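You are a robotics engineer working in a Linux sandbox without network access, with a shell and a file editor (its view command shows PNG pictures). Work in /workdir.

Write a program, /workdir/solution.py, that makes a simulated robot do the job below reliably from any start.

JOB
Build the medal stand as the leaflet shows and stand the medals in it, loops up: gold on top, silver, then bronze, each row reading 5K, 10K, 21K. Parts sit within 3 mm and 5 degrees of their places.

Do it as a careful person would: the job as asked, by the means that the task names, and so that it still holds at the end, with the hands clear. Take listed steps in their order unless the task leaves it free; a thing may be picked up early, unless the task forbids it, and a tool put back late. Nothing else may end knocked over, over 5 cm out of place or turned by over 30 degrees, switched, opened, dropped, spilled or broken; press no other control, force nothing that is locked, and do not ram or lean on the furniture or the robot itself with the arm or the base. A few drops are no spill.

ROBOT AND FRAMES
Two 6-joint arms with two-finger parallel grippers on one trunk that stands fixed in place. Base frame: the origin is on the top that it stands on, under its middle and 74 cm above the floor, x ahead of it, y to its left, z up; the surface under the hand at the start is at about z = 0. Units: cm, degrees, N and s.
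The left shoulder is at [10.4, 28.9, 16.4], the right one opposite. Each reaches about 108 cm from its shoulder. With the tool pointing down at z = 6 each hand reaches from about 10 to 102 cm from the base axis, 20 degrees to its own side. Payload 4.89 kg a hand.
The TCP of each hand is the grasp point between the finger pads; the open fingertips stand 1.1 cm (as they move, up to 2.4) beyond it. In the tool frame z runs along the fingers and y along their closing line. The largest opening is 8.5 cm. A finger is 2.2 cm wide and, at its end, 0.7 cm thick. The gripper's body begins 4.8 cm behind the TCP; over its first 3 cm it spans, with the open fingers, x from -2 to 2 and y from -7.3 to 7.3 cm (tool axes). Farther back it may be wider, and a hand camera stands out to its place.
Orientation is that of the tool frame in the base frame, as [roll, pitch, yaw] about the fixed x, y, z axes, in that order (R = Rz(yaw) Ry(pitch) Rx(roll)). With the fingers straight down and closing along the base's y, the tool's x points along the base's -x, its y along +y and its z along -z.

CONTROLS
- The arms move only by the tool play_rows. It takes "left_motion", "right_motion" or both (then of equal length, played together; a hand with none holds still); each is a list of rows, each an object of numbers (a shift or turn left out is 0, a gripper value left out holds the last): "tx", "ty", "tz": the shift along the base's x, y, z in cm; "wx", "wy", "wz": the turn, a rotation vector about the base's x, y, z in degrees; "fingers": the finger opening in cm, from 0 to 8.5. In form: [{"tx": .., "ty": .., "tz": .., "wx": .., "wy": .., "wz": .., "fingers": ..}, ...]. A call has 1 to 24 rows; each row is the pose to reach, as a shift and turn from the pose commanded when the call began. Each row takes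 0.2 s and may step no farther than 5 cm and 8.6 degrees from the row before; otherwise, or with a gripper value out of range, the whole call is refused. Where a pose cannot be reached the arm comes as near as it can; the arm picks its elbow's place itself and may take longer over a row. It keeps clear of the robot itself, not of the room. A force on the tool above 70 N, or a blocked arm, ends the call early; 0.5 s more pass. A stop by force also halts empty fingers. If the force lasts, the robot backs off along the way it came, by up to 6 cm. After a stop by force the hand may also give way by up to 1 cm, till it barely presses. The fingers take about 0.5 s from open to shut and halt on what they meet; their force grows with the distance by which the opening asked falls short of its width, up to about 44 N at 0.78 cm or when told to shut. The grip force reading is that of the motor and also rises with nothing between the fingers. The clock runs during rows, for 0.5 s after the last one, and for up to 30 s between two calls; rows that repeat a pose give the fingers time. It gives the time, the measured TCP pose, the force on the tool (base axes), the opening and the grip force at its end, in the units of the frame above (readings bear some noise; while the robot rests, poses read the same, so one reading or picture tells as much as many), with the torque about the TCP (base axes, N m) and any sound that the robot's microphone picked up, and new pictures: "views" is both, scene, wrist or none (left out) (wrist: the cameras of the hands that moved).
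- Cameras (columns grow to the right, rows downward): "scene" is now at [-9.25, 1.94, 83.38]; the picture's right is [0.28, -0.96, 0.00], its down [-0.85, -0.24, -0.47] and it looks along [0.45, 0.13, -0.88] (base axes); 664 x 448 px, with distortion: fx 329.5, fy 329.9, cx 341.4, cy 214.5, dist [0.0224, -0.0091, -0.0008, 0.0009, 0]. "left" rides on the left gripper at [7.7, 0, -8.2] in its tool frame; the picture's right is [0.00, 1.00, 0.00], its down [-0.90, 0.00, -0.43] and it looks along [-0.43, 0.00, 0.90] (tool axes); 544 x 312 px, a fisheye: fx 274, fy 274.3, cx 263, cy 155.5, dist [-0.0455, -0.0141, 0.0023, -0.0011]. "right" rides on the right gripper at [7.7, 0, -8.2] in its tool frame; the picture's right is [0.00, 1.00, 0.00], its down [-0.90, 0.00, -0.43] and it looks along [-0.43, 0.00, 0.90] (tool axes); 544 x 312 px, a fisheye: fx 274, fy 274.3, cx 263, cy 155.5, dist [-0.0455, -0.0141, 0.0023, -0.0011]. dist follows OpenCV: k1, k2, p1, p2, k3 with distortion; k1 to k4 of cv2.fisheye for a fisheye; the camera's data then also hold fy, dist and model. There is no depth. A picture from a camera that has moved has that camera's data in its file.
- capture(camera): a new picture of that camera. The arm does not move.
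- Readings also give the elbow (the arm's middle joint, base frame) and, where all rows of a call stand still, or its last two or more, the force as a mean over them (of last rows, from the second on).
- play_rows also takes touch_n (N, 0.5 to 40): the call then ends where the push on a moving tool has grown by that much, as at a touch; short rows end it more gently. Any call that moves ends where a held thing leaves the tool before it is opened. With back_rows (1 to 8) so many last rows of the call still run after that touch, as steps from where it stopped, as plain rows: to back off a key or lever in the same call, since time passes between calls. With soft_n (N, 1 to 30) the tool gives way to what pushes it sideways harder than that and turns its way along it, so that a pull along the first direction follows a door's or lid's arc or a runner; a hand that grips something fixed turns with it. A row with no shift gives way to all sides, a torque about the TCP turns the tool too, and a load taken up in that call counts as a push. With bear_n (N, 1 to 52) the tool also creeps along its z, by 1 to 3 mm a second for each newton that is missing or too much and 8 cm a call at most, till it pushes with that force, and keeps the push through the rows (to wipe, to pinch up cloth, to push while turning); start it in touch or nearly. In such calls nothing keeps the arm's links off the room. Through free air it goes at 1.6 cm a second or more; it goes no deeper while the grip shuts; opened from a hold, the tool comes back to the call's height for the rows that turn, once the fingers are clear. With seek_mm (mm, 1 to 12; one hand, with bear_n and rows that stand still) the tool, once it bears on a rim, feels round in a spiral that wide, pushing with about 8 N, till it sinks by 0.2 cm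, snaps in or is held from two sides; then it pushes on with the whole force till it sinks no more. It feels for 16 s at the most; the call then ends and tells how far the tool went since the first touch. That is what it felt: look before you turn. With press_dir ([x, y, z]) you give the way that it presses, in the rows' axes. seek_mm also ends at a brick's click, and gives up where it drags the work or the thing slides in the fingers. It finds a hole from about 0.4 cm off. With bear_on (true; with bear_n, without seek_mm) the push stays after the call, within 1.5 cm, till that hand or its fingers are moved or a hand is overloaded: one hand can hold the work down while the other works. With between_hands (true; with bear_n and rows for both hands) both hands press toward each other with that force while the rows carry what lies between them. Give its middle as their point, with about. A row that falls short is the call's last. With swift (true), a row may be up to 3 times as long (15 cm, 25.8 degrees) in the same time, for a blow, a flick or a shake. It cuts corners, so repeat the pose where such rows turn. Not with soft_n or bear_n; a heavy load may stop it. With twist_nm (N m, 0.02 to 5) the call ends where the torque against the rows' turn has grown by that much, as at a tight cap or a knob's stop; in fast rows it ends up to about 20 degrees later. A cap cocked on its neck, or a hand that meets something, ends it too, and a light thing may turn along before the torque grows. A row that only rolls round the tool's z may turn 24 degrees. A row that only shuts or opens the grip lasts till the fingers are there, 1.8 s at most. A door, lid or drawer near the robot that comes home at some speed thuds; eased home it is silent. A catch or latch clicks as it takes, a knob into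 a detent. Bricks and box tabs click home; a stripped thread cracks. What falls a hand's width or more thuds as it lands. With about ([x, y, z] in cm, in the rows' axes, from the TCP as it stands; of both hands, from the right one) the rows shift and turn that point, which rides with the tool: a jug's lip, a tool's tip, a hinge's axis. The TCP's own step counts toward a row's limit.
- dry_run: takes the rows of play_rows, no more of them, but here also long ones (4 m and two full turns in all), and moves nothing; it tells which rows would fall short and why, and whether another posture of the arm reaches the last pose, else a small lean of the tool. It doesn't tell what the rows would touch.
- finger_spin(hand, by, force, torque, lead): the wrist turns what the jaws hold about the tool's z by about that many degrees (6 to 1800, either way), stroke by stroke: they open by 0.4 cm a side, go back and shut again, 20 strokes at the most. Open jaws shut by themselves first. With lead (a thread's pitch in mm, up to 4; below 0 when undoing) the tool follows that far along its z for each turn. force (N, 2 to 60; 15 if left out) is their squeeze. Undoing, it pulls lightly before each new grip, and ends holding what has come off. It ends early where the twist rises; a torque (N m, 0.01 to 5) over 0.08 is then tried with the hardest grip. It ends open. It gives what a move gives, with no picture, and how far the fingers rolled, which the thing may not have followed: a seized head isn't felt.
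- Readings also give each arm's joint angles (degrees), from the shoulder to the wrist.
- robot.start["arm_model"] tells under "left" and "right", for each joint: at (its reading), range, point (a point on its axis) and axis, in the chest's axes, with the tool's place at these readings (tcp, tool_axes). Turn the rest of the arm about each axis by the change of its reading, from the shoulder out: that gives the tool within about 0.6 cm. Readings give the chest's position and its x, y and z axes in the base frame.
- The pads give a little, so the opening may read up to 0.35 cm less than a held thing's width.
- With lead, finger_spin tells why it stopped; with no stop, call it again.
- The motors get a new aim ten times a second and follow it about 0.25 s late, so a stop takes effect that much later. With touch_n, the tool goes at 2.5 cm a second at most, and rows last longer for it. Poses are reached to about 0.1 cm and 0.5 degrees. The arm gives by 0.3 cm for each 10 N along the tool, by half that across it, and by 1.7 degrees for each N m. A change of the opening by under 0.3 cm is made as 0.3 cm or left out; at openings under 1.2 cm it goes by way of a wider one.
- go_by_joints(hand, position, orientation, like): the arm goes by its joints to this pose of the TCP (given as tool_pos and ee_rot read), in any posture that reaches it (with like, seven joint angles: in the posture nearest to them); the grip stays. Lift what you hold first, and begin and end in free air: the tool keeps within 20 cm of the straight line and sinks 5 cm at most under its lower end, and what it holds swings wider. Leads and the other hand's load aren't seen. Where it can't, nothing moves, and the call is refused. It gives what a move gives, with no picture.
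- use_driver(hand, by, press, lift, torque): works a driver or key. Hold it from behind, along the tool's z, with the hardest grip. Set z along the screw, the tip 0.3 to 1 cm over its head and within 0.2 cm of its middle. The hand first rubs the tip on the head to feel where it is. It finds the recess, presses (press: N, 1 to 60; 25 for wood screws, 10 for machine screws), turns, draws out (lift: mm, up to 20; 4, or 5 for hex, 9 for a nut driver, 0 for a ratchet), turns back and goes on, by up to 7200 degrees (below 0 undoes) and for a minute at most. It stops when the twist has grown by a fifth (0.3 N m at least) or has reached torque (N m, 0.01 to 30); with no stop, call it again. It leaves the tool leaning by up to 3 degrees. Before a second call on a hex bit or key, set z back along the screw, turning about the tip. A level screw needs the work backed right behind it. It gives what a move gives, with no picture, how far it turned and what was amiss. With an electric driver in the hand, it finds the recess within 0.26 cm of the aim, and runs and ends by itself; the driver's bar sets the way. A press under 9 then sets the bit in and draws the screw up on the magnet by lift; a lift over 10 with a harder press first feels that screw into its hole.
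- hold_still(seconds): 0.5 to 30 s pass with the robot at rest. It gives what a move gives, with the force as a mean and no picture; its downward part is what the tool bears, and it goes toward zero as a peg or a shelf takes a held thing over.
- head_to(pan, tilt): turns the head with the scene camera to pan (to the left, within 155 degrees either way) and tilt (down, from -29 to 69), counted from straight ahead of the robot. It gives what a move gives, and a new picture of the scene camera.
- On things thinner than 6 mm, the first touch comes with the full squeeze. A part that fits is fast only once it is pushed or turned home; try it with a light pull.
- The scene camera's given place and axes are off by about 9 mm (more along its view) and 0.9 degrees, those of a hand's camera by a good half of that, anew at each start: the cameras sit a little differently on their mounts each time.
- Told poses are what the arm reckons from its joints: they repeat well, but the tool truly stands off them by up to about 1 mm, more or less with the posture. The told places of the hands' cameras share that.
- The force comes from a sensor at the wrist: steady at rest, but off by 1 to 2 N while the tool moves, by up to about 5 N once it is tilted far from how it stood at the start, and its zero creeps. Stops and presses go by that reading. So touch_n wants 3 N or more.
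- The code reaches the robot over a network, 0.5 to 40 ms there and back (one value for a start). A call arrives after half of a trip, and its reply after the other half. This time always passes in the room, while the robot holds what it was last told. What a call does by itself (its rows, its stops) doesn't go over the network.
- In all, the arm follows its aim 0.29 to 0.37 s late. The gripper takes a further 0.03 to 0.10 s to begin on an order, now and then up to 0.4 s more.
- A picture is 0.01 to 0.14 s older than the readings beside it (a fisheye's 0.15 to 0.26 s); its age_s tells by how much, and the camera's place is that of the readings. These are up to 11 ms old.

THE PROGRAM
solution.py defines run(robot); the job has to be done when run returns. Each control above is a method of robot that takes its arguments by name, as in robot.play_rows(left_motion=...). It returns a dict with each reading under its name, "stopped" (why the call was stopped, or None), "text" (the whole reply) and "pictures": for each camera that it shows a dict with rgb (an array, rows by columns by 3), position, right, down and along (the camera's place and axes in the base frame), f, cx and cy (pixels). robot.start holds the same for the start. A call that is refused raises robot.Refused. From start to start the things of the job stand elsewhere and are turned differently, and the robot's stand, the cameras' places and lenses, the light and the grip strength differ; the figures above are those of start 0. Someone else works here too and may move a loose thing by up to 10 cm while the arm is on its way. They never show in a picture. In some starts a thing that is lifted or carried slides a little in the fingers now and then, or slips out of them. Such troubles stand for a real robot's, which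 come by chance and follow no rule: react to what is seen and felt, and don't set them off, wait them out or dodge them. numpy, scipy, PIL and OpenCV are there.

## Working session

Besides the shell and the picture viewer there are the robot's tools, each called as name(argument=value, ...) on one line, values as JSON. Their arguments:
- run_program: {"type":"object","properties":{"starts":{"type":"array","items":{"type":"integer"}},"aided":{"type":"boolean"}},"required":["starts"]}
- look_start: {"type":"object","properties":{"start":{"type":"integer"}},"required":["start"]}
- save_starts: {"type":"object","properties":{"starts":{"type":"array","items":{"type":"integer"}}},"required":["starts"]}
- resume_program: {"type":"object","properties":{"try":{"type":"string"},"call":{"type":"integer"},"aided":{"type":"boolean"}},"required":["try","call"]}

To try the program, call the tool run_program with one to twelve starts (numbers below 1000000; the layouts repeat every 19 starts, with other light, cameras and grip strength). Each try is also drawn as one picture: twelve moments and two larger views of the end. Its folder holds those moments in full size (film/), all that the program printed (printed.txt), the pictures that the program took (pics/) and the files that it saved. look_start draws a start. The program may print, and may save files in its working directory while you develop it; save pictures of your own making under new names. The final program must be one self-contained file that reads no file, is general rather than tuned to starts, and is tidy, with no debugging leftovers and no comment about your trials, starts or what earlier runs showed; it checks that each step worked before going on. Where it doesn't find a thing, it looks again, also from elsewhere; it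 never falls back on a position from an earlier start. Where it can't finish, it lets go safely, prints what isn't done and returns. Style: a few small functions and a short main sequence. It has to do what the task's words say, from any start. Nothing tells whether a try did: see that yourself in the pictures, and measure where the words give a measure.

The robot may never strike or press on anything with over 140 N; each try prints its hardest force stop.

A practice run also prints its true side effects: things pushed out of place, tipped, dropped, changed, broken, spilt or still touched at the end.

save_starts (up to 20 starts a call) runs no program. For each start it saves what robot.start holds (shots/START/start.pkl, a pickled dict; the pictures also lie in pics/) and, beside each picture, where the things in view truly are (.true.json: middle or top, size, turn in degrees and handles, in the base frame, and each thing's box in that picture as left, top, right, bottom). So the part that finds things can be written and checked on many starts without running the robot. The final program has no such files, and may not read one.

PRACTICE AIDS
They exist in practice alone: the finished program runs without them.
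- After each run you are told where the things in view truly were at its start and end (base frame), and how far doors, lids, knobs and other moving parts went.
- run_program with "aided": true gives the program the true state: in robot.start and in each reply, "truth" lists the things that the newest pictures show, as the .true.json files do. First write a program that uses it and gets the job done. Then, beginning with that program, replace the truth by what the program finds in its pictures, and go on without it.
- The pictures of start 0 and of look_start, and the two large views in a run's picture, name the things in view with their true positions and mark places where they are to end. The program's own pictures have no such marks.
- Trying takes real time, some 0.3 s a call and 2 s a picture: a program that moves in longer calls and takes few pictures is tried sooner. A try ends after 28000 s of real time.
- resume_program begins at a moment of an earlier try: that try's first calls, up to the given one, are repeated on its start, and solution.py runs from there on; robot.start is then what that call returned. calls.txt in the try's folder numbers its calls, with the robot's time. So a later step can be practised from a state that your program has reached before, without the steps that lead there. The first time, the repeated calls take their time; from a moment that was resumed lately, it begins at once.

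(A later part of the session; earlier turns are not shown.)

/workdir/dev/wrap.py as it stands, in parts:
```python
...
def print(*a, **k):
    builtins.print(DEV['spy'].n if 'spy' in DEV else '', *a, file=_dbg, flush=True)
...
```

run_program(starts=[1049,1050,1051,1052,1053,1054,1055,1056,1057,1058,1059,1060])

```text
start 1049: the program ran to its end; ended at 841 s after 434 calls; force stops 0; side effects: none; picture: runs/031_start1049/film.png
truly, at the start (base frame, cm): medal stand base middle [32.4, 2.4, 1.0], turned 174.0 degrees; stepped side middle [28.7, 25.4, 6.1], turned -84.0 degrees; stepped side middle [29.2, 20.4, 6.1], turned -84.0 degrees; slotted rail middle [32.0, 33.2, 1.4], turned -4.0 degrees; slotted rail middle [36.7, 38.5, 1.4], turned -1.0 degrees; slotted rail middle [27.7, 53.3, 1.4], turned -9.0 degrees; title plate middle [24.3, -25.2, 2.3], turned -109.0 degrees; round bronze medal middle [33.8, -28.4, 3.5], turned -109.0 degrees; six sided bronze medal middle [36.5, -36.0, 3.4], turned -109.0 degrees; square bronze medal middle [31.1, -20.7, 3.3], turned -109.0 degrees; round silver medal middle [40.6, -23.9, 3.5], turned -109.0 degrees; six sided silver medal middle [27.0, -32.8, 3.4], turned -109.0 degrees; square silver medal middle [35.8, -22.3, 3.3], turned -109.0 degrees; round gold medal middle [29.0, -26.8, 3.5], turned -109.0 degrees; six sided gold medal middle [31.7, -34.4, 3.4], turned -109.0 degrees; square gold medal middle [38.5, -30.0, 3.3], turned -109.0 degrees
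truly, at the end (base frame, cm): medal stand base middle [32.4, 2.3, 1.0], turned 174.0 degrees; stepped side middle [43.2, -0.4, 6.1], turned 174.0 degrees; stepped side middle [21.3, 2.0, 6.1], turned 174.0 degrees; slotted rail middle [31.7, -4.2, 11.1], turned -6.0 degrees; slotted rail middle [32.2, 0.8, 8.1], turned -6.0 degrees; slotted rail middle [32.8, 5.8, 5.1], turned -6.0 degrees; title plate middle [33.4, 10.7, 2.7], turned 174.0 degrees; round bronze medal middle [39.2, 5.1, 7.9], turned 174.0 degrees; six sided bronze medal middle [32.7, 5.8, 7.8], turned 174.0 degrees; square bronze medal middle [26.3, 6.5, 7.7], turned 174.0 degrees; round silver medal middle [38.6, 0.2, 10.9], turned 174.0 degrees; six sided silver medal middle [32.2, 0.8, 10.8], turned 174.0 degrees; square silver medal middle [25.9, 1.5, 10.7], turned 174.0 degrees; round gold medal middle [38.0, -4.9, 13.9], turned 174.0 degrees; six sided gold medal middle [31.7, -4.2, 13.8], turned 174.0 degrees; square gold medal middle [25.3, -3.6, 13.7], turned 174.0 degrees

start 1050: the program ran to its end; ended at 1120 s after 564 calls; force stops 0; side effects: none; picture: runs/031_start1050/film.png
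truly, at the start (base frame, cm): medal stand base middle [18.8, 17.1, 1.0], turned -4.0 degrees; stepped side middle [29.5, 44.5, 6.1], turned -87.0 degrees; stepped side middle [29.8, 39.5, 6.1], turned -87.0 degrees; slotted rail middle [35.0, 51.4, 1.4], turned 0.0 degrees; slotted rail middle [44.9, 56.7, 1.4], turned 3.0 degrees; slotted rail middle [51.3, 66.4, 1.4], turned 177.0 degrees; title plate middle [26.4, -8.5, 2.3], turned -112.0 degrees; round bronze medal middle [35.7, -12.2, 3.5], turned -112.0 degrees; six sided bronze medal middle [37.9, -20.0, 3.4], turned -112.0 degrees; square bronze medal middle [33.5, -4.4, 3.3], turned -112.0 degrees; round silver medal middle [42.7, -8.2, 3.5], turned -112.0 degrees; six sided silver medal middle [28.7, -16.3, 3.4], turned -112.0 degrees; square silver medal middle [38.1, -6.3, 3.3], turned -112.0 degrees; round gold medal middle [31.1, -10.3, 3.5], turned -112.0 degrees; six sided gold medal middle [33.3, -18.1, 3.4], turned -112.0 degrees; square gold medal middle [40.3, -14.1, 3.3], turned -112.0 degrees
truly, at the end (base frame, cm): medal stand base middle [18.8, 17.2, 1.0], turned -4.0 degrees; stepped side middle [29.9, 17.9, 6.1], turned -4.0 degrees; stepped side middle [7.9, 19.5, 6.1], turned -4.0 degrees; slotted rail middle [19.2, 23.7, 11.1], turned -4.0 degrees; slotted rail middle [18.9, 18.7, 8.1], turned -4.0 degrees; slotted rail middle [18.6, 13.7, 5.1], turned -4.0 degrees; title plate middle [18.1, 8.7, 2.7], turned -4.0 degrees; round bronze medal middle [12.1, 14.2, 7.9], turned -4.0 degrees; six sided bronze medal middle [18.7, 13.7, 7.8], turned -4.0 degrees; square bronze medal middle [25.0, 13.2, 7.7], turned -4.0 degrees; round silver medal middle [12.6, 19.1, 10.9], turned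 -4.0 degrees; six sided silver medal middle [19.0, 18.7, 10.8], turned -4.0 degrees; square silver medal middle [25.3, 18.3, 10.7], turned -4.0 degrees; round gold medal middle [12.9, 24.1, 13.9], turned -4.0 degrees; six sided gold medal middle [19.2, 23.7, 13.8], turned -4.0 degrees; square gold medal middle [25.7, 23.2, 13.7], turned -4.0 degrees

start 1051: the program ran to its end; ended at 1037 s after 502 calls; force stops 0; side effects: none; picture: runs/031_start1051/film.png
truly, at the start (base frame, cm): medal stand base middle [22.4, -3.2, 1.0], turned 10.0 degrees; stepped side middle [28.4, 20.0, 6.1], turned -90.0 degrees; stepped side middle [28.4, 15.0, 6.1], turned -90.0 degrees; slotted rail middle [29.9, 27.2, 1.4], turned 4.0 degrees; slotted rail middle [32.1, 32.9, 1.4], turned -3.0 degrees; slotted rail middle [33.5, 44.2, 1.4], turned -30.0 degrees; title plate middle [26.9, -29.0, 2.3], turned -88.0 degrees; round bronze medal middle [36.9, -28.7, 3.5], turned -88.0 degrees; six sided bronze medal middle [42.1, -34.9, 3.4], turned -88.0 degrees; square bronze medal middle [31.7, -22.4, 3.3], turned -88.0 degrees; round silver medal middle [41.7, -22.1, 3.5], turned -88.0 degrees; six sided silver medal middle [32.1, -35.2, 3.4], turned -88.0 degrees; square silver medal middle [36.7, -22.3, 3.3], turned -88.0 degrees; round gold medal middle [31.9, -28.8, 3.5], turned -88.0 degrees; six sided gold medal middle [37.1, -35.1, 3.4], turned -88.0 degrees; square gold medal middle [41.9, -28.5, 3.3], turned -88.0 degrees
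truly, at the end (base frame, cm): medal stand base middle [22.4, -3.1, 1.0], turned 10.0 degrees; stepped side middle [33.0, 0.2, 6.1], turned 10.0 degrees; stepped side middle [11.3, -3.4, 6.1], turned 10.0 degrees; slotted rail middle [23.0, -6.5, 5.1], turned 10.0 degrees; slotted rail middle [22.1, -1.6, 8.1], turned -170.0 degrees; slotted rail middle [21.3, 3.3, 11.1], turned -171.0 degrees; title plate middle [23.8, -11.5, 2.7], turned 10.0 degrees; round bronze medal middle [16.6, -7.6, 7.9], turned 10.0 degrees; six sided bronze medal middle [22.9, -6.5, 7.8], turned 10.0 degrees; square bronze medal middle [29.2, -5.4, 7.7], turned 10.0 degrees; round silver medal middle [15.9, -2.6, 10.9], turned 9.0 degrees; six sided silver medal middle [22.1, -1.6, 10.8], turned 9.0 degrees; square silver medal middle [28.4, -0.5, 10.7], turned 10.0 degrees; round gold medal middle [15.0, 2.1, 13.9], turned 9.0 degrees; six sided gold medal middle [21.3, 3.1, 13.8], turned 9.0 degrees; square gold medal middle [27.5, 4.3, 13.7], turned 9.0 degrees

start 1052: the program ran to its end; ended at 1282 s after 644 calls; force stops 0; side effects: none; picture: runs/031_start1052/film.png
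truly, at the start (base frame, cm): medal stand base middle [25.3, 8.7, 1.0], turned -172.0 degrees; stepped side middle [36.2, 33.2, 6.1], turned -67.0 degrees; stepped side middle [38.1, 28.6, 6.1], turned -67.0 degrees; slotted rail middle [33.0, 65.7, 1.4], turned 2.0 degrees; slotted rail middle [40.4, 46.1, 1.4], turned -14.0 degrees; slotted rail middle [41.6, 55.4, 1.4], turned 2.0 degrees; title plate middle [14.1, -17.8, 2.3], turned -94.0 degrees; round bronze medal middle [24.1, -18.4, 3.5], turned -94.0 degrees; six sided bronze medal middle [28.7, -25.1, 3.4], turned -94.0 degrees; square bronze medal middle [19.5, -11.7, 3.3], turned -94.0 degrees; round silver medal middle [29.5, -12.3, 3.5], turned -94.0 degrees; six sided silver medal middle [18.7, -24.5, 3.4], turned -94.0 degrees; square silver medal middle [24.5, -12.0, 3.3], turned -94.0 degrees; round gold medal middle [19.1, -18.1, 3.5], turned -94.0 degrees; six sided gold medal middle [23.7, -24.8, 3.4], turned -94.0 degrees; square gold medal middle [29.1, -18.7, 3.3], turned -94.0 degrees
truly, at the end (base frame, cm): medal stand base middle [25.3, 8.7, 1.0], turned -172.0 degrees; stepped side middle [36.4, 8.8, 6.1], turned -172.0 degrees; stepped side middle [14.6, 5.7, 6.1], turned -172.0 degrees; slotted rail middle [24.8, 12.2, 5.1], turned -172.0 degrees; slotted rail middle [26.2, 2.3, 11.1], turned 8.0 degrees; slotted rail middle [25.6, 7.3, 8.1], turned -172.0 degrees; title plate middle [24.1, 17.1, 2.7], turned 8.0 degrees; round bronze medal middle [31.1, 13.1, 7.9], turned -172.0 degrees; six sided bronze medal middle [24.8, 12.2, 7.8], turned -172.0 degrees; square bronze medal middle [18.4, 11.3, 7.7], turned -172.0 degrees; round silver medal middle [31.9, 8.2, 10.9],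 turned 8.0 degrees; six sided silver medal middle [25.4, 7.2, 10.8], turned -172.0 degrees; square silver medal middle [19.2, 6.4, 10.7], turned -172.0 degrees; round gold medal middle [32.4, 3.2, 13.9], turned -172.0 degrees; six sided gold medal middle [26.3, 2.3, 13.8], turned -172.0 degrees; square gold medal middle [19.8, 1.4, 13.7], turned -172.0 degrees

start 1053: the program ran to its end; ended at 1035 s after 503 calls; force stops 0; side effects: none; picture: runs/031_start1053/film.png
truly, at the start (base frame, cm): medal stand base middle [32.2, 3.1, 1.0], turned -174.0 degrees; stepped side middle [35.0, 26.4, 6.1], turned -95.0 degrees; stepped side middle [34.5, 21.4, 6.1], turned -95.0 degrees; slotted rail middle [39.9, 32.7, 1.4], turned -1.0 degrees; slotted rail middle [34.5, 43.0, 1.4], turned 6.0 degrees; slotted rail middle [39.7, 55.5, 1.4], turned -177.0 degrees; title plate middle [24.2, -28.9, 2.3], turned -117.0 degrees; round bronze medal middle [33.2, -33.4, 3.5], turned -117.0 degrees; six sided bronze medal middle [34.7, -41.3, 3.4], turned -117.0 degrees; square bronze medal middle [31.6, -25.4, 3.3], turned -117.0 degrees; round silver medal middle [40.5, -29.9, 3.5], turned -117.0 degrees; six sided silver medal middle [25.8, -36.8, 3.4], turned -117.0 degrees; square silver medal middle [36.0, -27.7, 3.3], turned -117.0 degrees; round gold medal middle [28.7, -31.1, 3.5], turned -117.0 degrees; six sided gold medal middle [30.3, -39.1, 3.4], turned -117.0 degrees; square gold medal middle [37.6, -35.6, 3.3], turned -117.0 degrees
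truly, at the end (base frame, cm): medal stand base middle [32.3, 3.0, 1.0], turned -174.0 degrees; stepped side middle [43.4, 2.7, 6.1], turned -174.0 degrees; stepped side middle [21.5, 0.3, 6.1], turned -174.0 degrees; slotted rail middle [33.0, -3.5, 11.1], turned -174.0 degrees; slotted rail middle [32.4, 1.4, 8.1], turned -174.0 degrees; slotted rail middle [31.9, 6.4, 5.1], turned 6.0 degrees; title plate middle [31.3, 11.4, 2.7], turned -174.0 degrees; round bronze medal middle [38.3, 7.2, 7.9], turned -174.0 degrees; six sided bronze medal middle [31.9, 6.4, 7.8], turned -174.0 degrees; square bronze medal middle [25.5, 5.7, 7.7], turned -174.0 degrees; round silver medal middle [38.8, 2.1, 10.9], turned -174.0 degrees; six sided silver medal middle [32.4, 1.4, 10.8], turned -174.0 degrees; square silver medal middle [26.0, 0.7, 10.7], turned -174.0 degrees; round gold medal middle [39.4, -2.8, 13.9], turned -174.0 degrees; six sided gold medal middle [33.0, -3.5, 13.8], turned -174.0 degrees; square gold medal middle [26.7, -4.3, 13.7], turned -174.0 degrees

start 1054: the program ran to its end; ended at 1375 s after 668 calls; force stops 0; side effects: none; picture: runs/031_start1054/film.png
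truly, at the start (base frame, cm): medal stand base middle [22.9, -6.2, 1.0], turned -6.0 degrees; stepped side middle [22.5, 21.4, 6.1], turned -52.0 degrees; stepped side middle [25.6, 17.4, 6.1], turned -52.0 degrees; slotted rail middle [39.9, 32.4, 1.4], turned 3.0 degrees; slotted rail middle [35.3, 38.8, 1.4], turned -2.0 degrees; slotted rail middle [32.3, 48.5, 1.4], turned -167.0 degrees; title plate middle [19.9, -30.0, 2.3], turned -94.0 degrees; round bronze medal middle [29.9, -30.7, 3.5], turned -94.0 degrees; six sided bronze medal middle [34.4, -37.4, 3.4], turned -94.0 degrees; square bronze medal middle [25.3, -23.9, 3.3], turned -94.0 degrees; round silver medal middle [35.3, -24.6, 3.5], turned -94.0 degrees; six sided silver medal middle [24.5, -36.7, 3.4], turned -94.0 degrees; square silver medal middle [30.3, -24.3, 3.3], turned -94.0 degrees; round gold medal middle [24.9, -30.3, 3.5], turned -94.0 degrees; six sided gold medal middle [29.5, -37.0, 3.4], turned -94.0 degrees; square gold medal middle [34.9, -31.0, 3.3], turned -94.0 degrees
truly, at the end (base frame, cm): medal stand base middle [22.9, -5.4, 1.0], turned -8.0 degrees; stepped side middle [34.0, -5.5, 6.1], turned -8.0 degrees; stepped side middle [12.2, -2.4, 6.1], turned -8.0 degrees; slotted rail middle [23.1, -4.0, 8.1], turned -8.0 degrees; slotted rail middle [22.4, -8.9, 5.1], turned 172.0 degrees; slotted rail middle [23.8, 1.0, 11.1], turned 172.0 degrees; title plate middle [21.8, -13.9, 2.7], turned -8.0 degrees; round bronze medal middle [15.9, -8.0, 7.9], turned -8.0 degrees; six sided bronze medal middle [22.4, -8.9, 7.8], turned -9.0 degrees; square bronze medal middle [28.6, -9.8, 7.7], turned -8.0 degrees; round silver medal middle [16.8, -3.1, 10.9], turned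 -8.0 degrees; six sided silver medal middle [23.0, -4.0, 10.8], turned -8.0 degrees; square silver medal middle [29.4, -4.9, 10.7], turned -8.0 degrees; round gold medal middle [17.3, 1.8, 13.9], turned -8.0 degrees; six sided gold medal middle [23.7, 1.0, 13.8], turned -8.0 degrees; square gold medal middle [30.1, 0.0, 13.7], turned -8.0 degrees

start 1055: the program ran to its end; ended at 810 s after 422 calls; force stops 0; side effects: none; picture: runs/031_start1055/film.png
truly, at the start (base frame, cm): medal stand base middle [28.9, 10.3, 1.0], turned 17.0 degrees; stepped side middle [37.9, 36.8, 6.1], turned -92.0 degrees; stepped side middle [37.7, 31.8, 6.1], turned -92.0 degrees; slotted rail middle [39.7, 42.9, 1.4], turned 1.0 degrees; slotted rail middle [36.4, 49.0, 1.4], turned 3.0 degrees; slotted rail middle [28.6, 57.7, 1.4], turned 0.0 degrees; title plate middle [21.8, -22.1, 2.3], turned -68.0 degrees; round bronze medal middle [31.0, -18.3, 3.5], turned -68.0 degrees; six sided bronze medal middle [38.1, -22.4, 3.4], turned -68.0 degrees; square bronze medal middle [24.0, -14.3, 3.3], turned -68.0 degrees; round silver medal middle [33.3, -10.5, 3.5], turned -68.0 degrees; six sided silver medal middle [28.8, -26.1, 3.4], turned -68.0 degrees; square silver medal middle [28.6, -12.4, 3.3], turned -68.0 degrees; round gold medal middle [26.4, -20.2, 3.5], turned -68.0 degrees; six sided gold medal middle [33.4, -24.3, 3.4], turned -68.0 degrees; square gold medal middle [35.7, -16.4, 3.3], turned -68.0 degrees
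truly, at the end (base frame, cm): medal stand base middle [28.9, 10.4, 1.0], turned 18.0 degrees; stepped side middle [38.9, 15.1, 6.1], turned 17.0 degrees; stepped side middle [17.9, 8.5, 6.1], turned 18.0 degrees; slotted rail middle [28.4, 11.8, 8.1], turned 17.0 degrees; slotted rail middle [29.9, 7.1, 5.1], turned 18.0 degrees; slotted rail middle [26.9, 16.6, 11.1], turned 17.0 degrees; title plate middle [31.4, 2.3, 2.7], turned 18.0 degrees; round bronze medal middle [23.8, 5.1, 7.9], turned 18.0 degrees; six sided bronze medal middle [30.1, 7.1, 7.8], turned 18.0 degrees; square bronze medal middle [36.0, 9.0, 7.7], turned 18.0 degrees; round silver medal middle [22.4, 10.0, 10.9], turned 17.0 degrees; six sided silver medal middle [28.4, 11.8, 10.8], turned 17.0 degrees; square silver medal middle [34.6, 13.8, 10.7], turned 17.0 degrees; round gold medal middle [20.9, 14.7, 13.9], turned 17.0 degrees; six sided gold medal middle [26.9, 16.5, 13.8], turned 17.0 degrees; square gold medal middle [33.0, 18.5, 13.7], turned 17.0 degrees

start 1056: the program ran to its end; ended at 934 s after 495 calls; force stops 0; side effects: none; picture: runs/031_start1056/film.png
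truly, at the start (base frame, cm): medal stand base middle [35.8, 8.0, 1.0], turned -92.0 degrees; stepped side middle [44.4, 33.7, 6.1], turned -97.0 degrees; stepped side middle [43.8, 28.7, 6.1], turned -97.0 degrees; slotted rail middle [44.2, 42.1, 1.4], turned 171.0 degrees; slotted rail middle [44.0, 51.7, 1.4], turned -12.0 degrees; slotted rail middle [30.9, 63.7, 1.4], turned -169.0 degrees; title plate middle [15.7, -19.0, 2.3], turned -90.0 degrees; round bronze medal middle [25.7, -18.9, 3.5], turned -90.0 degrees; six sided bronze medal middle [30.7, -25.3, 3.4], turned -90.0 degrees; square bronze medal middle [20.6, -12.6, 3.3], turned -90.0 degrees; round silver medal middle [30.6, -12.5, 3.5], turned -90.0 degrees; six sided silver medal middle [20.7, -25.4, 3.4], turned -90.0 degrees; square silver medal middle [25.6, -12.5, 3.3], turned -90.0 degrees; round gold medal middle [20.7, -19.0, 3.5], turned -90.0 degrees; six sided gold medal middle [25.7, -25.3, 3.4], turned -90.0 degrees; square gold medal middle [30.7, -18.9, 3.3], turned -90.0 degrees
truly, at the end (base frame, cm): medal stand base middle [35.9, 8.0, 1.0], turned -92.0 degrees; stepped side middle [37.7, 19.0, 6.1], turned -92.0 degrees; stepped side middle [37.1, -3.0, 6.1], turned -92.0 degrees; slotted rail middle [42.4, 7.8, 11.1], turned -92.0 degrees; slotted rail middle [37.3, 8.0, 8.1], turned 88.0 degrees; slotted rail middle [32.4, 8.1, 5.1], turned 88.0 degrees; title plate middle [27.3, 8.2, 2.7], turned -92.0 degrees; round bronze medal middle [32.6, 14.6, 7.9], turned -91.0 degrees; six sided bronze medal middle [32.4, 8.0, 7.8], turned -92.0 degrees; square bronze medal middle [32.2, 1.6, 7.7], turned -92.0 degrees; round silver medal middle [37.5, 14.3, 10.9], turned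 -92.0 degrees; six sided silver medal middle [37.2, 8.0, 10.8], turned -92.0 degrees; square silver medal middle [37.2, 1.5, 10.7], turned -91.0 degrees; round gold medal middle [42.6, 14.2, 13.9], turned -92.0 degrees; six sided gold medal middle [42.3, 7.7, 13.8], turned -92.0 degrees; square gold medal middle [42.2, 1.4, 13.7], turned -92.0 degrees

start 1057: the program ran to its end; ended at 842 s after 440 calls; force stops 0; side effects: none; picture: runs/031_start1057/film.png
truly, at the start (base frame, cm): medal stand base middle [32.7, 10.3, 1.0], turned -92.0 degrees; stepped side middle [31.5, 35.1, 6.1], turned -96.0 degrees; stepped side middle [31.0, 30.2, 6.1], turned -96.0 degrees; slotted rail middle [33.3, 43.0, 1.4], turned -5.0 degrees; slotted rail middle [28.4, 49.6, 1.4], turned 0.0 degrees; slotted rail middle [20.3, 57.6, 1.4], turned 175.0 degrees; title plate middle [18.5, -22.1, 2.3], turned -79.0 degrees; round bronze medal middle [28.4, -20.2, 3.5], turned -79.0 degrees; six sided bronze medal middle [34.5, -25.5, 3.4], turned -79.0 degrees; square bronze medal middle [22.2, -14.9, 3.3], turned -79.0 degrees; round silver medal middle [32.0, -12.9, 3.5], turned -79.0 degrees; six sided silver medal middle [24.7, -27.4, 3.4], turned -79.0 degrees; square silver medal middle [27.1, -13.9, 3.3], turned -79.0 degrees; round gold medal middle [23.5, -21.2, 3.5], turned -79.0 degrees; six sided gold medal middle [29.6, -26.5, 3.4], turned -79.0 degrees; square gold medal middle [33.3, -19.2, 3.3], turned -79.0 degrees
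truly, at the end (base frame, cm): medal stand base middle [32.9, 10.4, 1.0], turned -92.0 degrees; stepped side middle [34.8, 21.3, 6.1], turned -92.0 degrees; stepped side middle [34.0, -0.6, 6.1], turned -92.0 degrees; slotted rail middle [34.3, 10.3, 8.1], turned 88.0 degrees; slotted rail middle [29.4, 10.5, 5.1], turned -92.0 degrees; slotted rail middle [39.3, 10.1, 11.1], turned -92.0 degrees; title plate middle [24.4, 10.7, 2.7], turned -92.0 degrees; round bronze medal middle [29.6, 17.0, 7.9], turned -92.0 degrees; six sided bronze medal middle [29.4, 10.6, 7.8], turned -92.0 degrees; square bronze medal middle [29.1, 4.1, 7.7], turned -92.0 degrees; round silver medal middle [34.6, 16.7, 10.9], turned -93.0 degrees; six sided silver medal middle [34.3, 10.3, 10.8], turned -92.0 degrees; square silver medal middle [34.1, 3.9, 10.7], turned -92.0 degrees; round gold medal middle [39.6, 16.5, 13.9], turned -92.0 degrees; six sided gold medal middle [39.3, 10.2, 13.8], turned -92.0 degrees; square gold medal middle [39.1, 3.7, 13.7], turned -92.0 degrees

start 1058: the program ran to its end; ended at 818 s after 425 calls; force stops 0; side effects: none; picture: runs/031_start1058/film.png
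truly, at the start (base frame, cm): medal stand base middle [34.5, 12.0, 1.0], turned 6.0 degrees; stepped side middle [34.2, 34.1, 6.1], turned -88.0 degrees; stepped side middle [34.4, 29.1, 6.1], turned -88.0 degrees; slotted rail middle [47.0, 40.9, 1.4], turned -3.0 degrees; slotted rail middle [37.1, 46.3, 1.4], turned 3.0 degrees; slotted rail middle [27.6, 60.6, 1.4], turned -173.0 degrees; title plate middle [30.9, -22.1, 2.3], turned -60.0 degrees; round bronze medal middle [39.6, -17.1, 3.5], turned -60.0 degrees; six sided bronze medal middle [47.1, -20.1, 3.4], turned -60.0 degrees; square bronze medal middle [32.0, -14.1, 3.3], turned -60.0 degrees; round silver medal middle [40.7, -9.0, 3.5], turned -60.0 degrees; six sided silver medal middle [38.5, -25.1, 3.4], turned -60.0 degrees; square silver medal middle [36.4, -11.5, 3.3], turned -60.0 degrees; round gold medal middle [35.3, -19.6, 3.5], turned -60.0 degrees; six sided gold medal middle [42.8, -22.6, 3.4], turned -60.0 degrees; square gold medal middle [43.9, -14.6, 3.3], turned -60.0 degrees
truly, at the end (base frame, cm): medal stand base middle [34.5, 12.2, 1.0], turned 6.0 degrees; stepped side middle [45.3, 14.8, 6.1], turned 6.0 degrees; stepped side middle [23.4, 12.5, 6.1], turned 6.0 degrees; slotted rail middle [34.8, 8.6, 5.1], turned -174.0 degrees; slotted rail middle [34.3, 13.6, 8.1], turned 6.0 degrees; slotted rail middle [33.8, 18.6, 11.1], turned -174.0 degrees; title plate middle [35.3, 3.7, 2.7], turned 6.0 degrees; round bronze medal middle [28.5, 8.0, 7.9], turned 6.0 degrees; six sided bronze medal middle [34.8, 8.6, 7.8], turned 6.0 degrees; square bronze medal middle [41.2, 9.3, 7.7], turned 5.0 degrees; round silver medal middle [27.9, 12.9, 10.9], turned 6.0 degrees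; six sided silver medal middle [34.2, 13.6, 10.8], turned 6.0 degrees; square silver medal middle [40.6, 14.3, 10.7], turned 6.0 degrees; round gold medal middle [27.4, 18.0, 13.9], turned 6.0 degrees; six sided gold medal middle [33.8, 18.6, 13.8], turned 6.0 degrees; square gold medal middle [40.2, 19.3, 13.7], turned 6.0 degrees

start 1059: the program ran to its end; ended at 802 s after 412 calls; force stops 0; side effects: none; picture: runs/031_start1059/film.png
truly, at the start (base frame, cm): medal stand base middle [29.2, 13.9, 1.0], turned -1.0 degrees; stepped side middle [28.6, 36.8, 6.1], turned -89.0 degrees; stepped side middle [28.7, 31.8, 6.1], turned -89.0 degrees; slotted rail middle [36.0, 43.4, 1.4], turned 1.0 degrees; slotted rail middle [33.6, 48.7, 1.4], turned -2.0 degrees; slotted rail middle [34.2, 66.7, 1.4], turned -171.0 degrees; title plate middle [12.5, -14.5, 2.3], turned -108.0 degrees; round bronze medal middle [22.0, -17.6, 3.5], turned -108.0 degrees; six sided bronze medal middle [24.9, -25.2, 3.4], turned -108.0 degrees; square bronze medal middle [19.2, -9.9, 3.3], turned -108.0 degrees; round silver medal middle [28.8, -13.0, 3.5], turned -108.0 degrees; six sided silver medal middle [15.3, -22.1, 3.4], turned -108.0 degrees; square silver medal middle [24.0, -11.5, 3.3], turned -108.0 degrees; round gold medal middle [17.3, -16.0, 3.5], turned -108.0 degrees; six sided gold medal middle [20.1, -23.7, 3.4], turned -108.0 degrees; square gold medal middle [26.8, -19.1, 3.3], turned -108.0 degrees
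truly, at the end (base frame, cm): medal stand base middle [29.2, 14.1, 1.0], turned -1.0 degrees; stepped side middle [40.3, 15.4, 6.1], turned -1.0 degrees; stepped side middle [18.3, 15.8, 6.1], turned -1.0 degrees; slotted rail middle [29.4, 20.6, 11.1], turned -1.0 degrees; slotted rail middle [29.2, 15.6, 8.1], turned 179.0 degrees; slotted rail middle [29.2, 10.6, 5.1], turned 179.0 degrees; title plate middle [29.0, 5.6, 2.7], turned -1.0 degrees; round bronze medal middle [22.7, 10.7, 7.9], turned -1.0 degrees; six sided bronze medal middle [29.1, 10.6, 7.8], turned -1.0 degrees; square bronze medal middle [35.6, 10.5, 7.7], turned -1.0 degrees; round silver medal middle [22.9, 15.7, 10.9], turned -1.0 degrees; six sided silver medal middle [29.3, 15.6, 10.8], turned -1.0 degrees; square silver medal middle [35.7, 15.5, 10.7], turned -1.0 degrees; round gold medal middle [23.0, 20.8, 13.9], turned -1.0 degrees; six sided gold medal middle [29.3, 20.6, 13.8], turned -1.0 degrees; square gold medal middle [35.7, 20.5, 13.7], turned -1.0 degrees

start 1060: the program ran to its end; ended at 868 s after 436 calls; force stops 0; side effects: none; picture: runs/031_start1060/film.png
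truly, at the start (base frame, cm): medal stand base middle [28.9, -5.9, 1.0], turned -83.0 degrees; stepped side middle [29.0, 20.2, 6.1], turned -90.0 degrees; stepped side middle [28.9, 15.2, 6.1], turned -90.0 degrees; slotted rail middle [16.7, 27.1, 1.4], turned 1.0 degrees; slotted rail middle [38.2, 34.9, 1.4], turned -2.0 degrees; slotted rail middle [31.5, 49.4, 1.4], turned -149.0 degrees; title plate middle [18.1, -35.6, 2.3], turned -92.0 degrees; round bronze medal middle [28.1, -35.9, 3.5], turned -92.0 degrees; six sided bronze medal middle [32.9, -42.5, 3.4], turned -92.0 degrees; square bronze medal middle [23.3, -29.4, 3.3], turned -92.0 degrees; round silver medal middle [33.3, -29.7, 3.5], turned -92.0 degrees; six sided silver medal middle [22.9, -42.2, 3.4], turned -92.0 degrees; square silver medal middle [28.3, -29.5, 3.3], turned -92.0 degrees; round gold medal middle [23.1, -35.8, 3.5], turned -92.0 degrees; six sided gold medal middle [27.9, -42.3, 3.4], turned -92.0 degrees; square gold medal middle [33.1, -36.1, 3.3], turned -92.0 degrees
truly, at the end (base frame, cm): medal stand base middle [29.0, -5.9, 1.0], turned -83.0 degrees; stepped side middle [31.9, -16.6, 6.1], turned -83.0 degrees; stepped side middle [29.2, 5.2, 6.1], turned -83.0 degrees; slotted rail middle [30.5, -5.7, 8.1], turned -83.0 degrees; slotted rail middle [25.7, -6.4, 5.1], turned -83.0 degrees; slotted rail middle [35.6, -5.1, 11.1], turned 97.0 degrees; title plate middle [20.6, -6.9, 2.7], turned -83.0 degrees; round bronze medal middle [24.9, 0.1, 7.9], turned -83.0 degrees; six sided bronze medal middle [25.7, -6.4, 7.8], turned -83.0 degrees; square bronze medal middle [26.5, -12.8, 7.7], turned -83.0 degrees; round silver medal middle [29.8, 0.5, 10.9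], turned -83.0 degrees; six sided silver medal middle [30.6, -5.7, 10.8], turned -83.0 degrees; square silver medal middle [31.4, -12.2, 10.7], turned -83.0 degrees; round gold medal middle [34.8, 1.2, 13.9], turned -83.0 degrees; six sided gold medal middle [35.6, -5.2, 13.8], turned -83.0 degrees; square gold medal middle [36.4, -11.5, 13.7], turned -83.0 degrees
```

```bash
cd /workdir; cmp solution.py old/final_v12.py && echo same; for d in runs/031_*; do echo $d $(wc -c < $d/printed.txt) $(wc -l < $d/calls.txt); done; ls runs/031_start1054; head -5 runs/031_start1054/calls.txt
```

```text
same
runs/031_start1049 0 434
runs/031_start1050 0 564
runs/031_start1051 0 502
runs/031_start1052 0 644
runs/031_start1053 0 503
runs/031_start1054 0 668
runs/031_start1055 0 422
runs/031_start1056 0 495
runs/031_start1057 0 440
runs/031_start1058 0 425
runs/031_start1059 0 412
runs/031_start1060 0 436
calls.txt
film
film.png
pics
printed.txt
solution.py
1 4.3 s play_rows
2 6.8 s play_rows
3 7.0 s dry_run
4 11.7 s play_rows
5 15.6 s play_rows
```

```bash
cd /workdir; for d in runs/031_*; do echo "== $d"; cat $d/printed.txt | head -5; grep -i -E "left the|slip|thud|fell|drop|leaves" $d/calls.txt | head -10; done
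```

```text
== runs/031_start1049
== runs/031_start1050
== runs/031_start1051
== runs/031_start1052
== runs/031_start1053
== runs/031_start1054
== runs/031_start1055
== runs/031_start1056
== runs/031_start1057
== runs/031_start1058
== runs/031_start1059
== runs/031_start1060
```

View /workdir/runs/031_start1054/film.png

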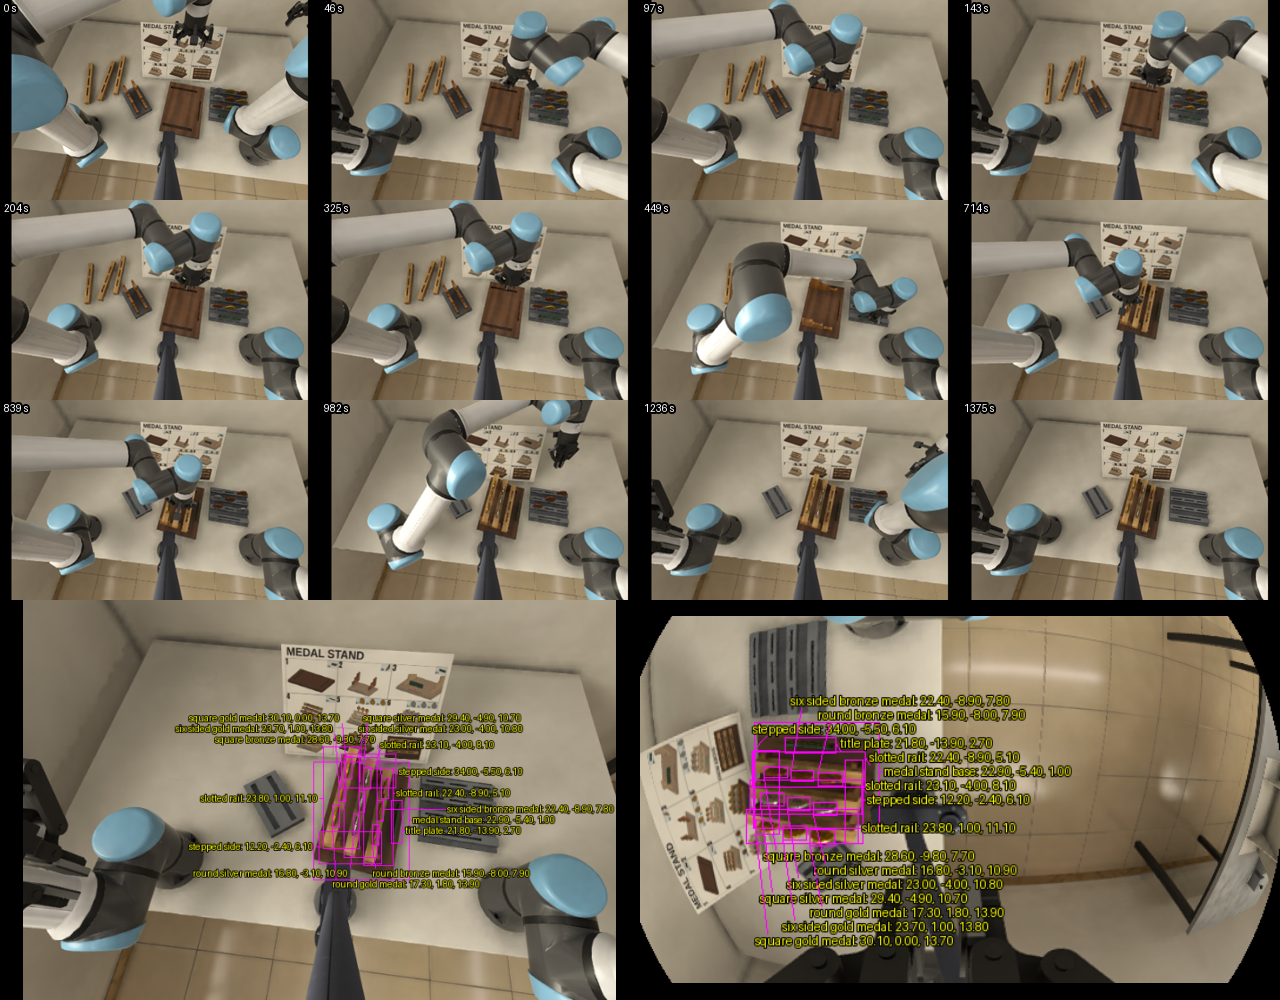

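View /workdir/runs/031_start1052/film.png

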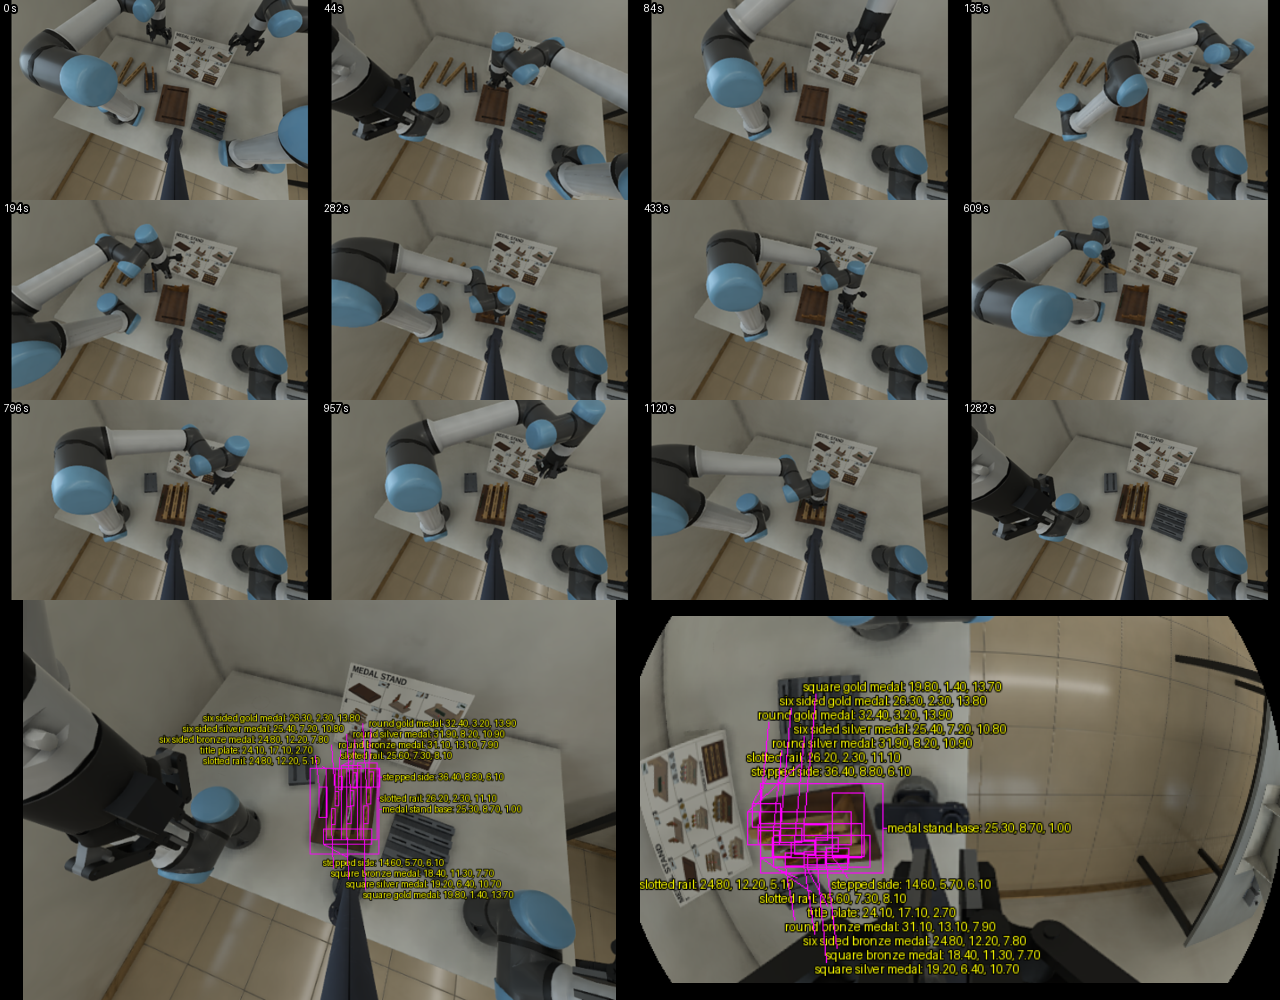

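```bash
cd /workdir; ls runs/031_start1054/film; awk '{ $1="";$2="";$3=""; print }' runs/031_*/calls.txt | sort | uniq -c | sort -rn | head -20; ls runs/031_start1054/pics | wc -l
```

```text
00_0s.png
01_46s.png
02_97s.png
03_143s.png
04_204s.png
05_325s.png
06_449s.png
07_714s.png
08_839s.png
09_982s.png
10_1236s.png
11_1375s.png
   3879    play_rows
   1146    dry_run
    920    capture
232
```

```bash
cd /workdir; ls runs/031_start1052/pics | grep png | tr '\n' ' '; echo; ls runs/031_start1054/pics | grep -v json | tr '\n' ' '; echo; ls dev; ls src 2>/dev/null; sed -n 1,60p dev/mk.sh
```

```text
000_left.png 000_right.png 000_scene.png 010_right.png 015_right.png 018_right.png 022_right.png 027_right.png 032_right.png 037_right.png 048_left.png 053_left.png 056_left.png 060_left.png 065_left.png 070_left.png 075_left.png 082_left.png 087_left.png 093_left.png 109_left.png 112_left.png 116_left.png 119_left.png 122_left.png 126_left.png 129_left.png 134_left.png 137_left.png 143_left.png 153_left.png 190_left.png 194_left.png 198_left.png 217_left.png 222_left.png 233_left.png 238_left.png 243_left.png 246_left.png 250_left.png 253_left.png 257_left.png 261_left.png 265_left.png 270_left.png 273_left.png 290_left.png 295_left.png 299_left.png 302_left.png 306_left.png 309_left.png 313_left.png 316_left.png 320_left.png 323_left.png 338_left.png 347_left.png 353_left.png 356_left.png 364_left.png 371_left.png 377_left.png 381_left.png 388_left.png 404_left.png 411_left.png 414_left.png 423_left.png 434_left.png 441_left.png 450_left.png 457_left.png 464_left.png 473_left.png 480_left.png 486_left.png 494_left.png 501_left.png 506_left.png 516_left.png 520_left.png 523_left.png 527_left.png 531_left.png 534_left.png 539_left.png 543_left.png 547_left.png 551_left.png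 566_left.png 573_left.png 579_left.png 589_left.png 600_left.png 605_left.png 613_left.png 625_left.png 631_left.png 640_left.png 647_left.png 654_left.png 663_left.png 671_left.png 677_left.png 687_left.png 695_left.png 698_left.png 
000_left.png 000_right.png 000_scene.png 010_right.png 015_right.png 019_right.png 022_right.png 027_right.png 032_right.png 037_right.png 048_left.png 053_left.png 056_left.png 060_left.png 064_left.png 069_left.png 074_left.png 084_right.png 088_right.png 091_right.png 095_right.png 100_right.png 104_right.png 109_right.png 119_left.png 122_left.png 126_left.png 129_left.png 134_left.png 138_left.png 143_left.png 152_right.png 157_right.png 160_right.png 163_right.png 168_right.png 172_right.png 177_right.png 186_left.png 190_left.png 194_left.png 197_left.png 200_left.png 204_left.png 209_left.png 215_left.png 219_left.png 225_left.png 234_left.png 245_left.png 251_left.png 261_left.png 272_left.png 277_left.png 286_left.png 294_left.png 300_left.png 303_left.png 311_left.png 341_left.png 347_left.png 350_left.png 358_left.png 369_left.png 376_left.png 379_left.png 386_left.png 394_left.png 399_left.png 408_left.png 420_left.png 426_left.png 436_left.png 443_left.png 449_left.png 459_left.png 466_left.png 472_left.png 481_left.png 492_left.png 497_left.png 507_left.png 518_left.png 523_left.png 532_left.png 539_left.png 544_left.png 553_left.png 557_left.png 560_left.png 565_left.png 573_right.png 577_right.png 582_right.png 586_right.png 591_right.png 595_right.png 610_right.png 618_right.png 623_right.png 633_right.png 637_right.png 641_right.png 645_right.png 650_right.png 655_right.png 660_right.png 664_right.png 668_right.png 673_right.png 686_right.png 695_right.png 701_right.png 709_right.png 721_right.png 724_right.png 
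an_dry.py
an_dry2.py
b1.pkl
cam.py
drops.py
dry2.pkl
e1.py
e10.py
e11.py
e12.py
e2.py
e3.py
e4.py
e5.py
e6.py
e7.py
e8.py
e9.py
ev.py
final.sh
fix2.pkl
kin.py
lib0.py
logs.py
m1.py
margins.py
meas.py
meas2.py
meas3.py
measure.py
mk.sh
mkcases.py
off.py
ortho_scene.py
p1.py
p2.py
peek.py
plan.py
plan2.py
show.py
sm.py
startsim.py
sub.py
t1.py
t10.py
t11.py
t12.py
t13.py
t14.py
t15.py
t16.py
t17.py
t18.py
t19.py
t2.py
t20.py
t21.py
t22.py
t23.py
t24.py
t25.py
t26.py
t27.py
t28.py
t29.py
t3.py
t30.py
t31.py
t32.py
t33.py
t4.py
t40.py
t41.py
t42.py
t43.py
t44.py
t45.py
t46.py
t47.py
t48.py
t49.py
t5.py
t50.py
t51.py
t52.py
t53.py
t54.py
t55.py
t56.py
t57.py
t58.py
t59.py
t6.py
t60.py
t61.py
t62.py
t63.py
t64.py
t65.py
t66.py
t67.py
t68.py
t69.py
t7.py
t70.py
t71.py
t72.py
t8.py
t9.py
takes.py
tilts.py
view.py
wrap.py
wraplines.py
1_shapes.py
2_arm.py
3_sight.py
4_cell.py
5_find.py
6_fallen.py
7_handle.py
8_job.py
#!/bin/bash
cd /workdir; cat src/[1-8]*.py dev/wrap.py dev/$1.py > solution.py; python3 -c "import ast;ast.parse(open('solution.py').read())"
```

```bash
cd /workdir; python3 -c "
from PIL import Image
import glob
fs=['runs/031_start1052/film/06_433s.png','runs/031_start1052/film/07_609s.png','runs/031_start1054/film/03_143s.png','runs/031_start1054/film/05_325s.png']
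ims=[Image.open(f).convert('RGB') for f in fs]
w,h=ims[0].size
o=Image.new('RGB',(2*w,2*h))
for i,m in enumerate(ims): o.paste(m,((i%2)*w,(i//2)*h))
o.save('/tmp/chk1.png'); print(o.size)
"
```

```text
(1280, 800)
```

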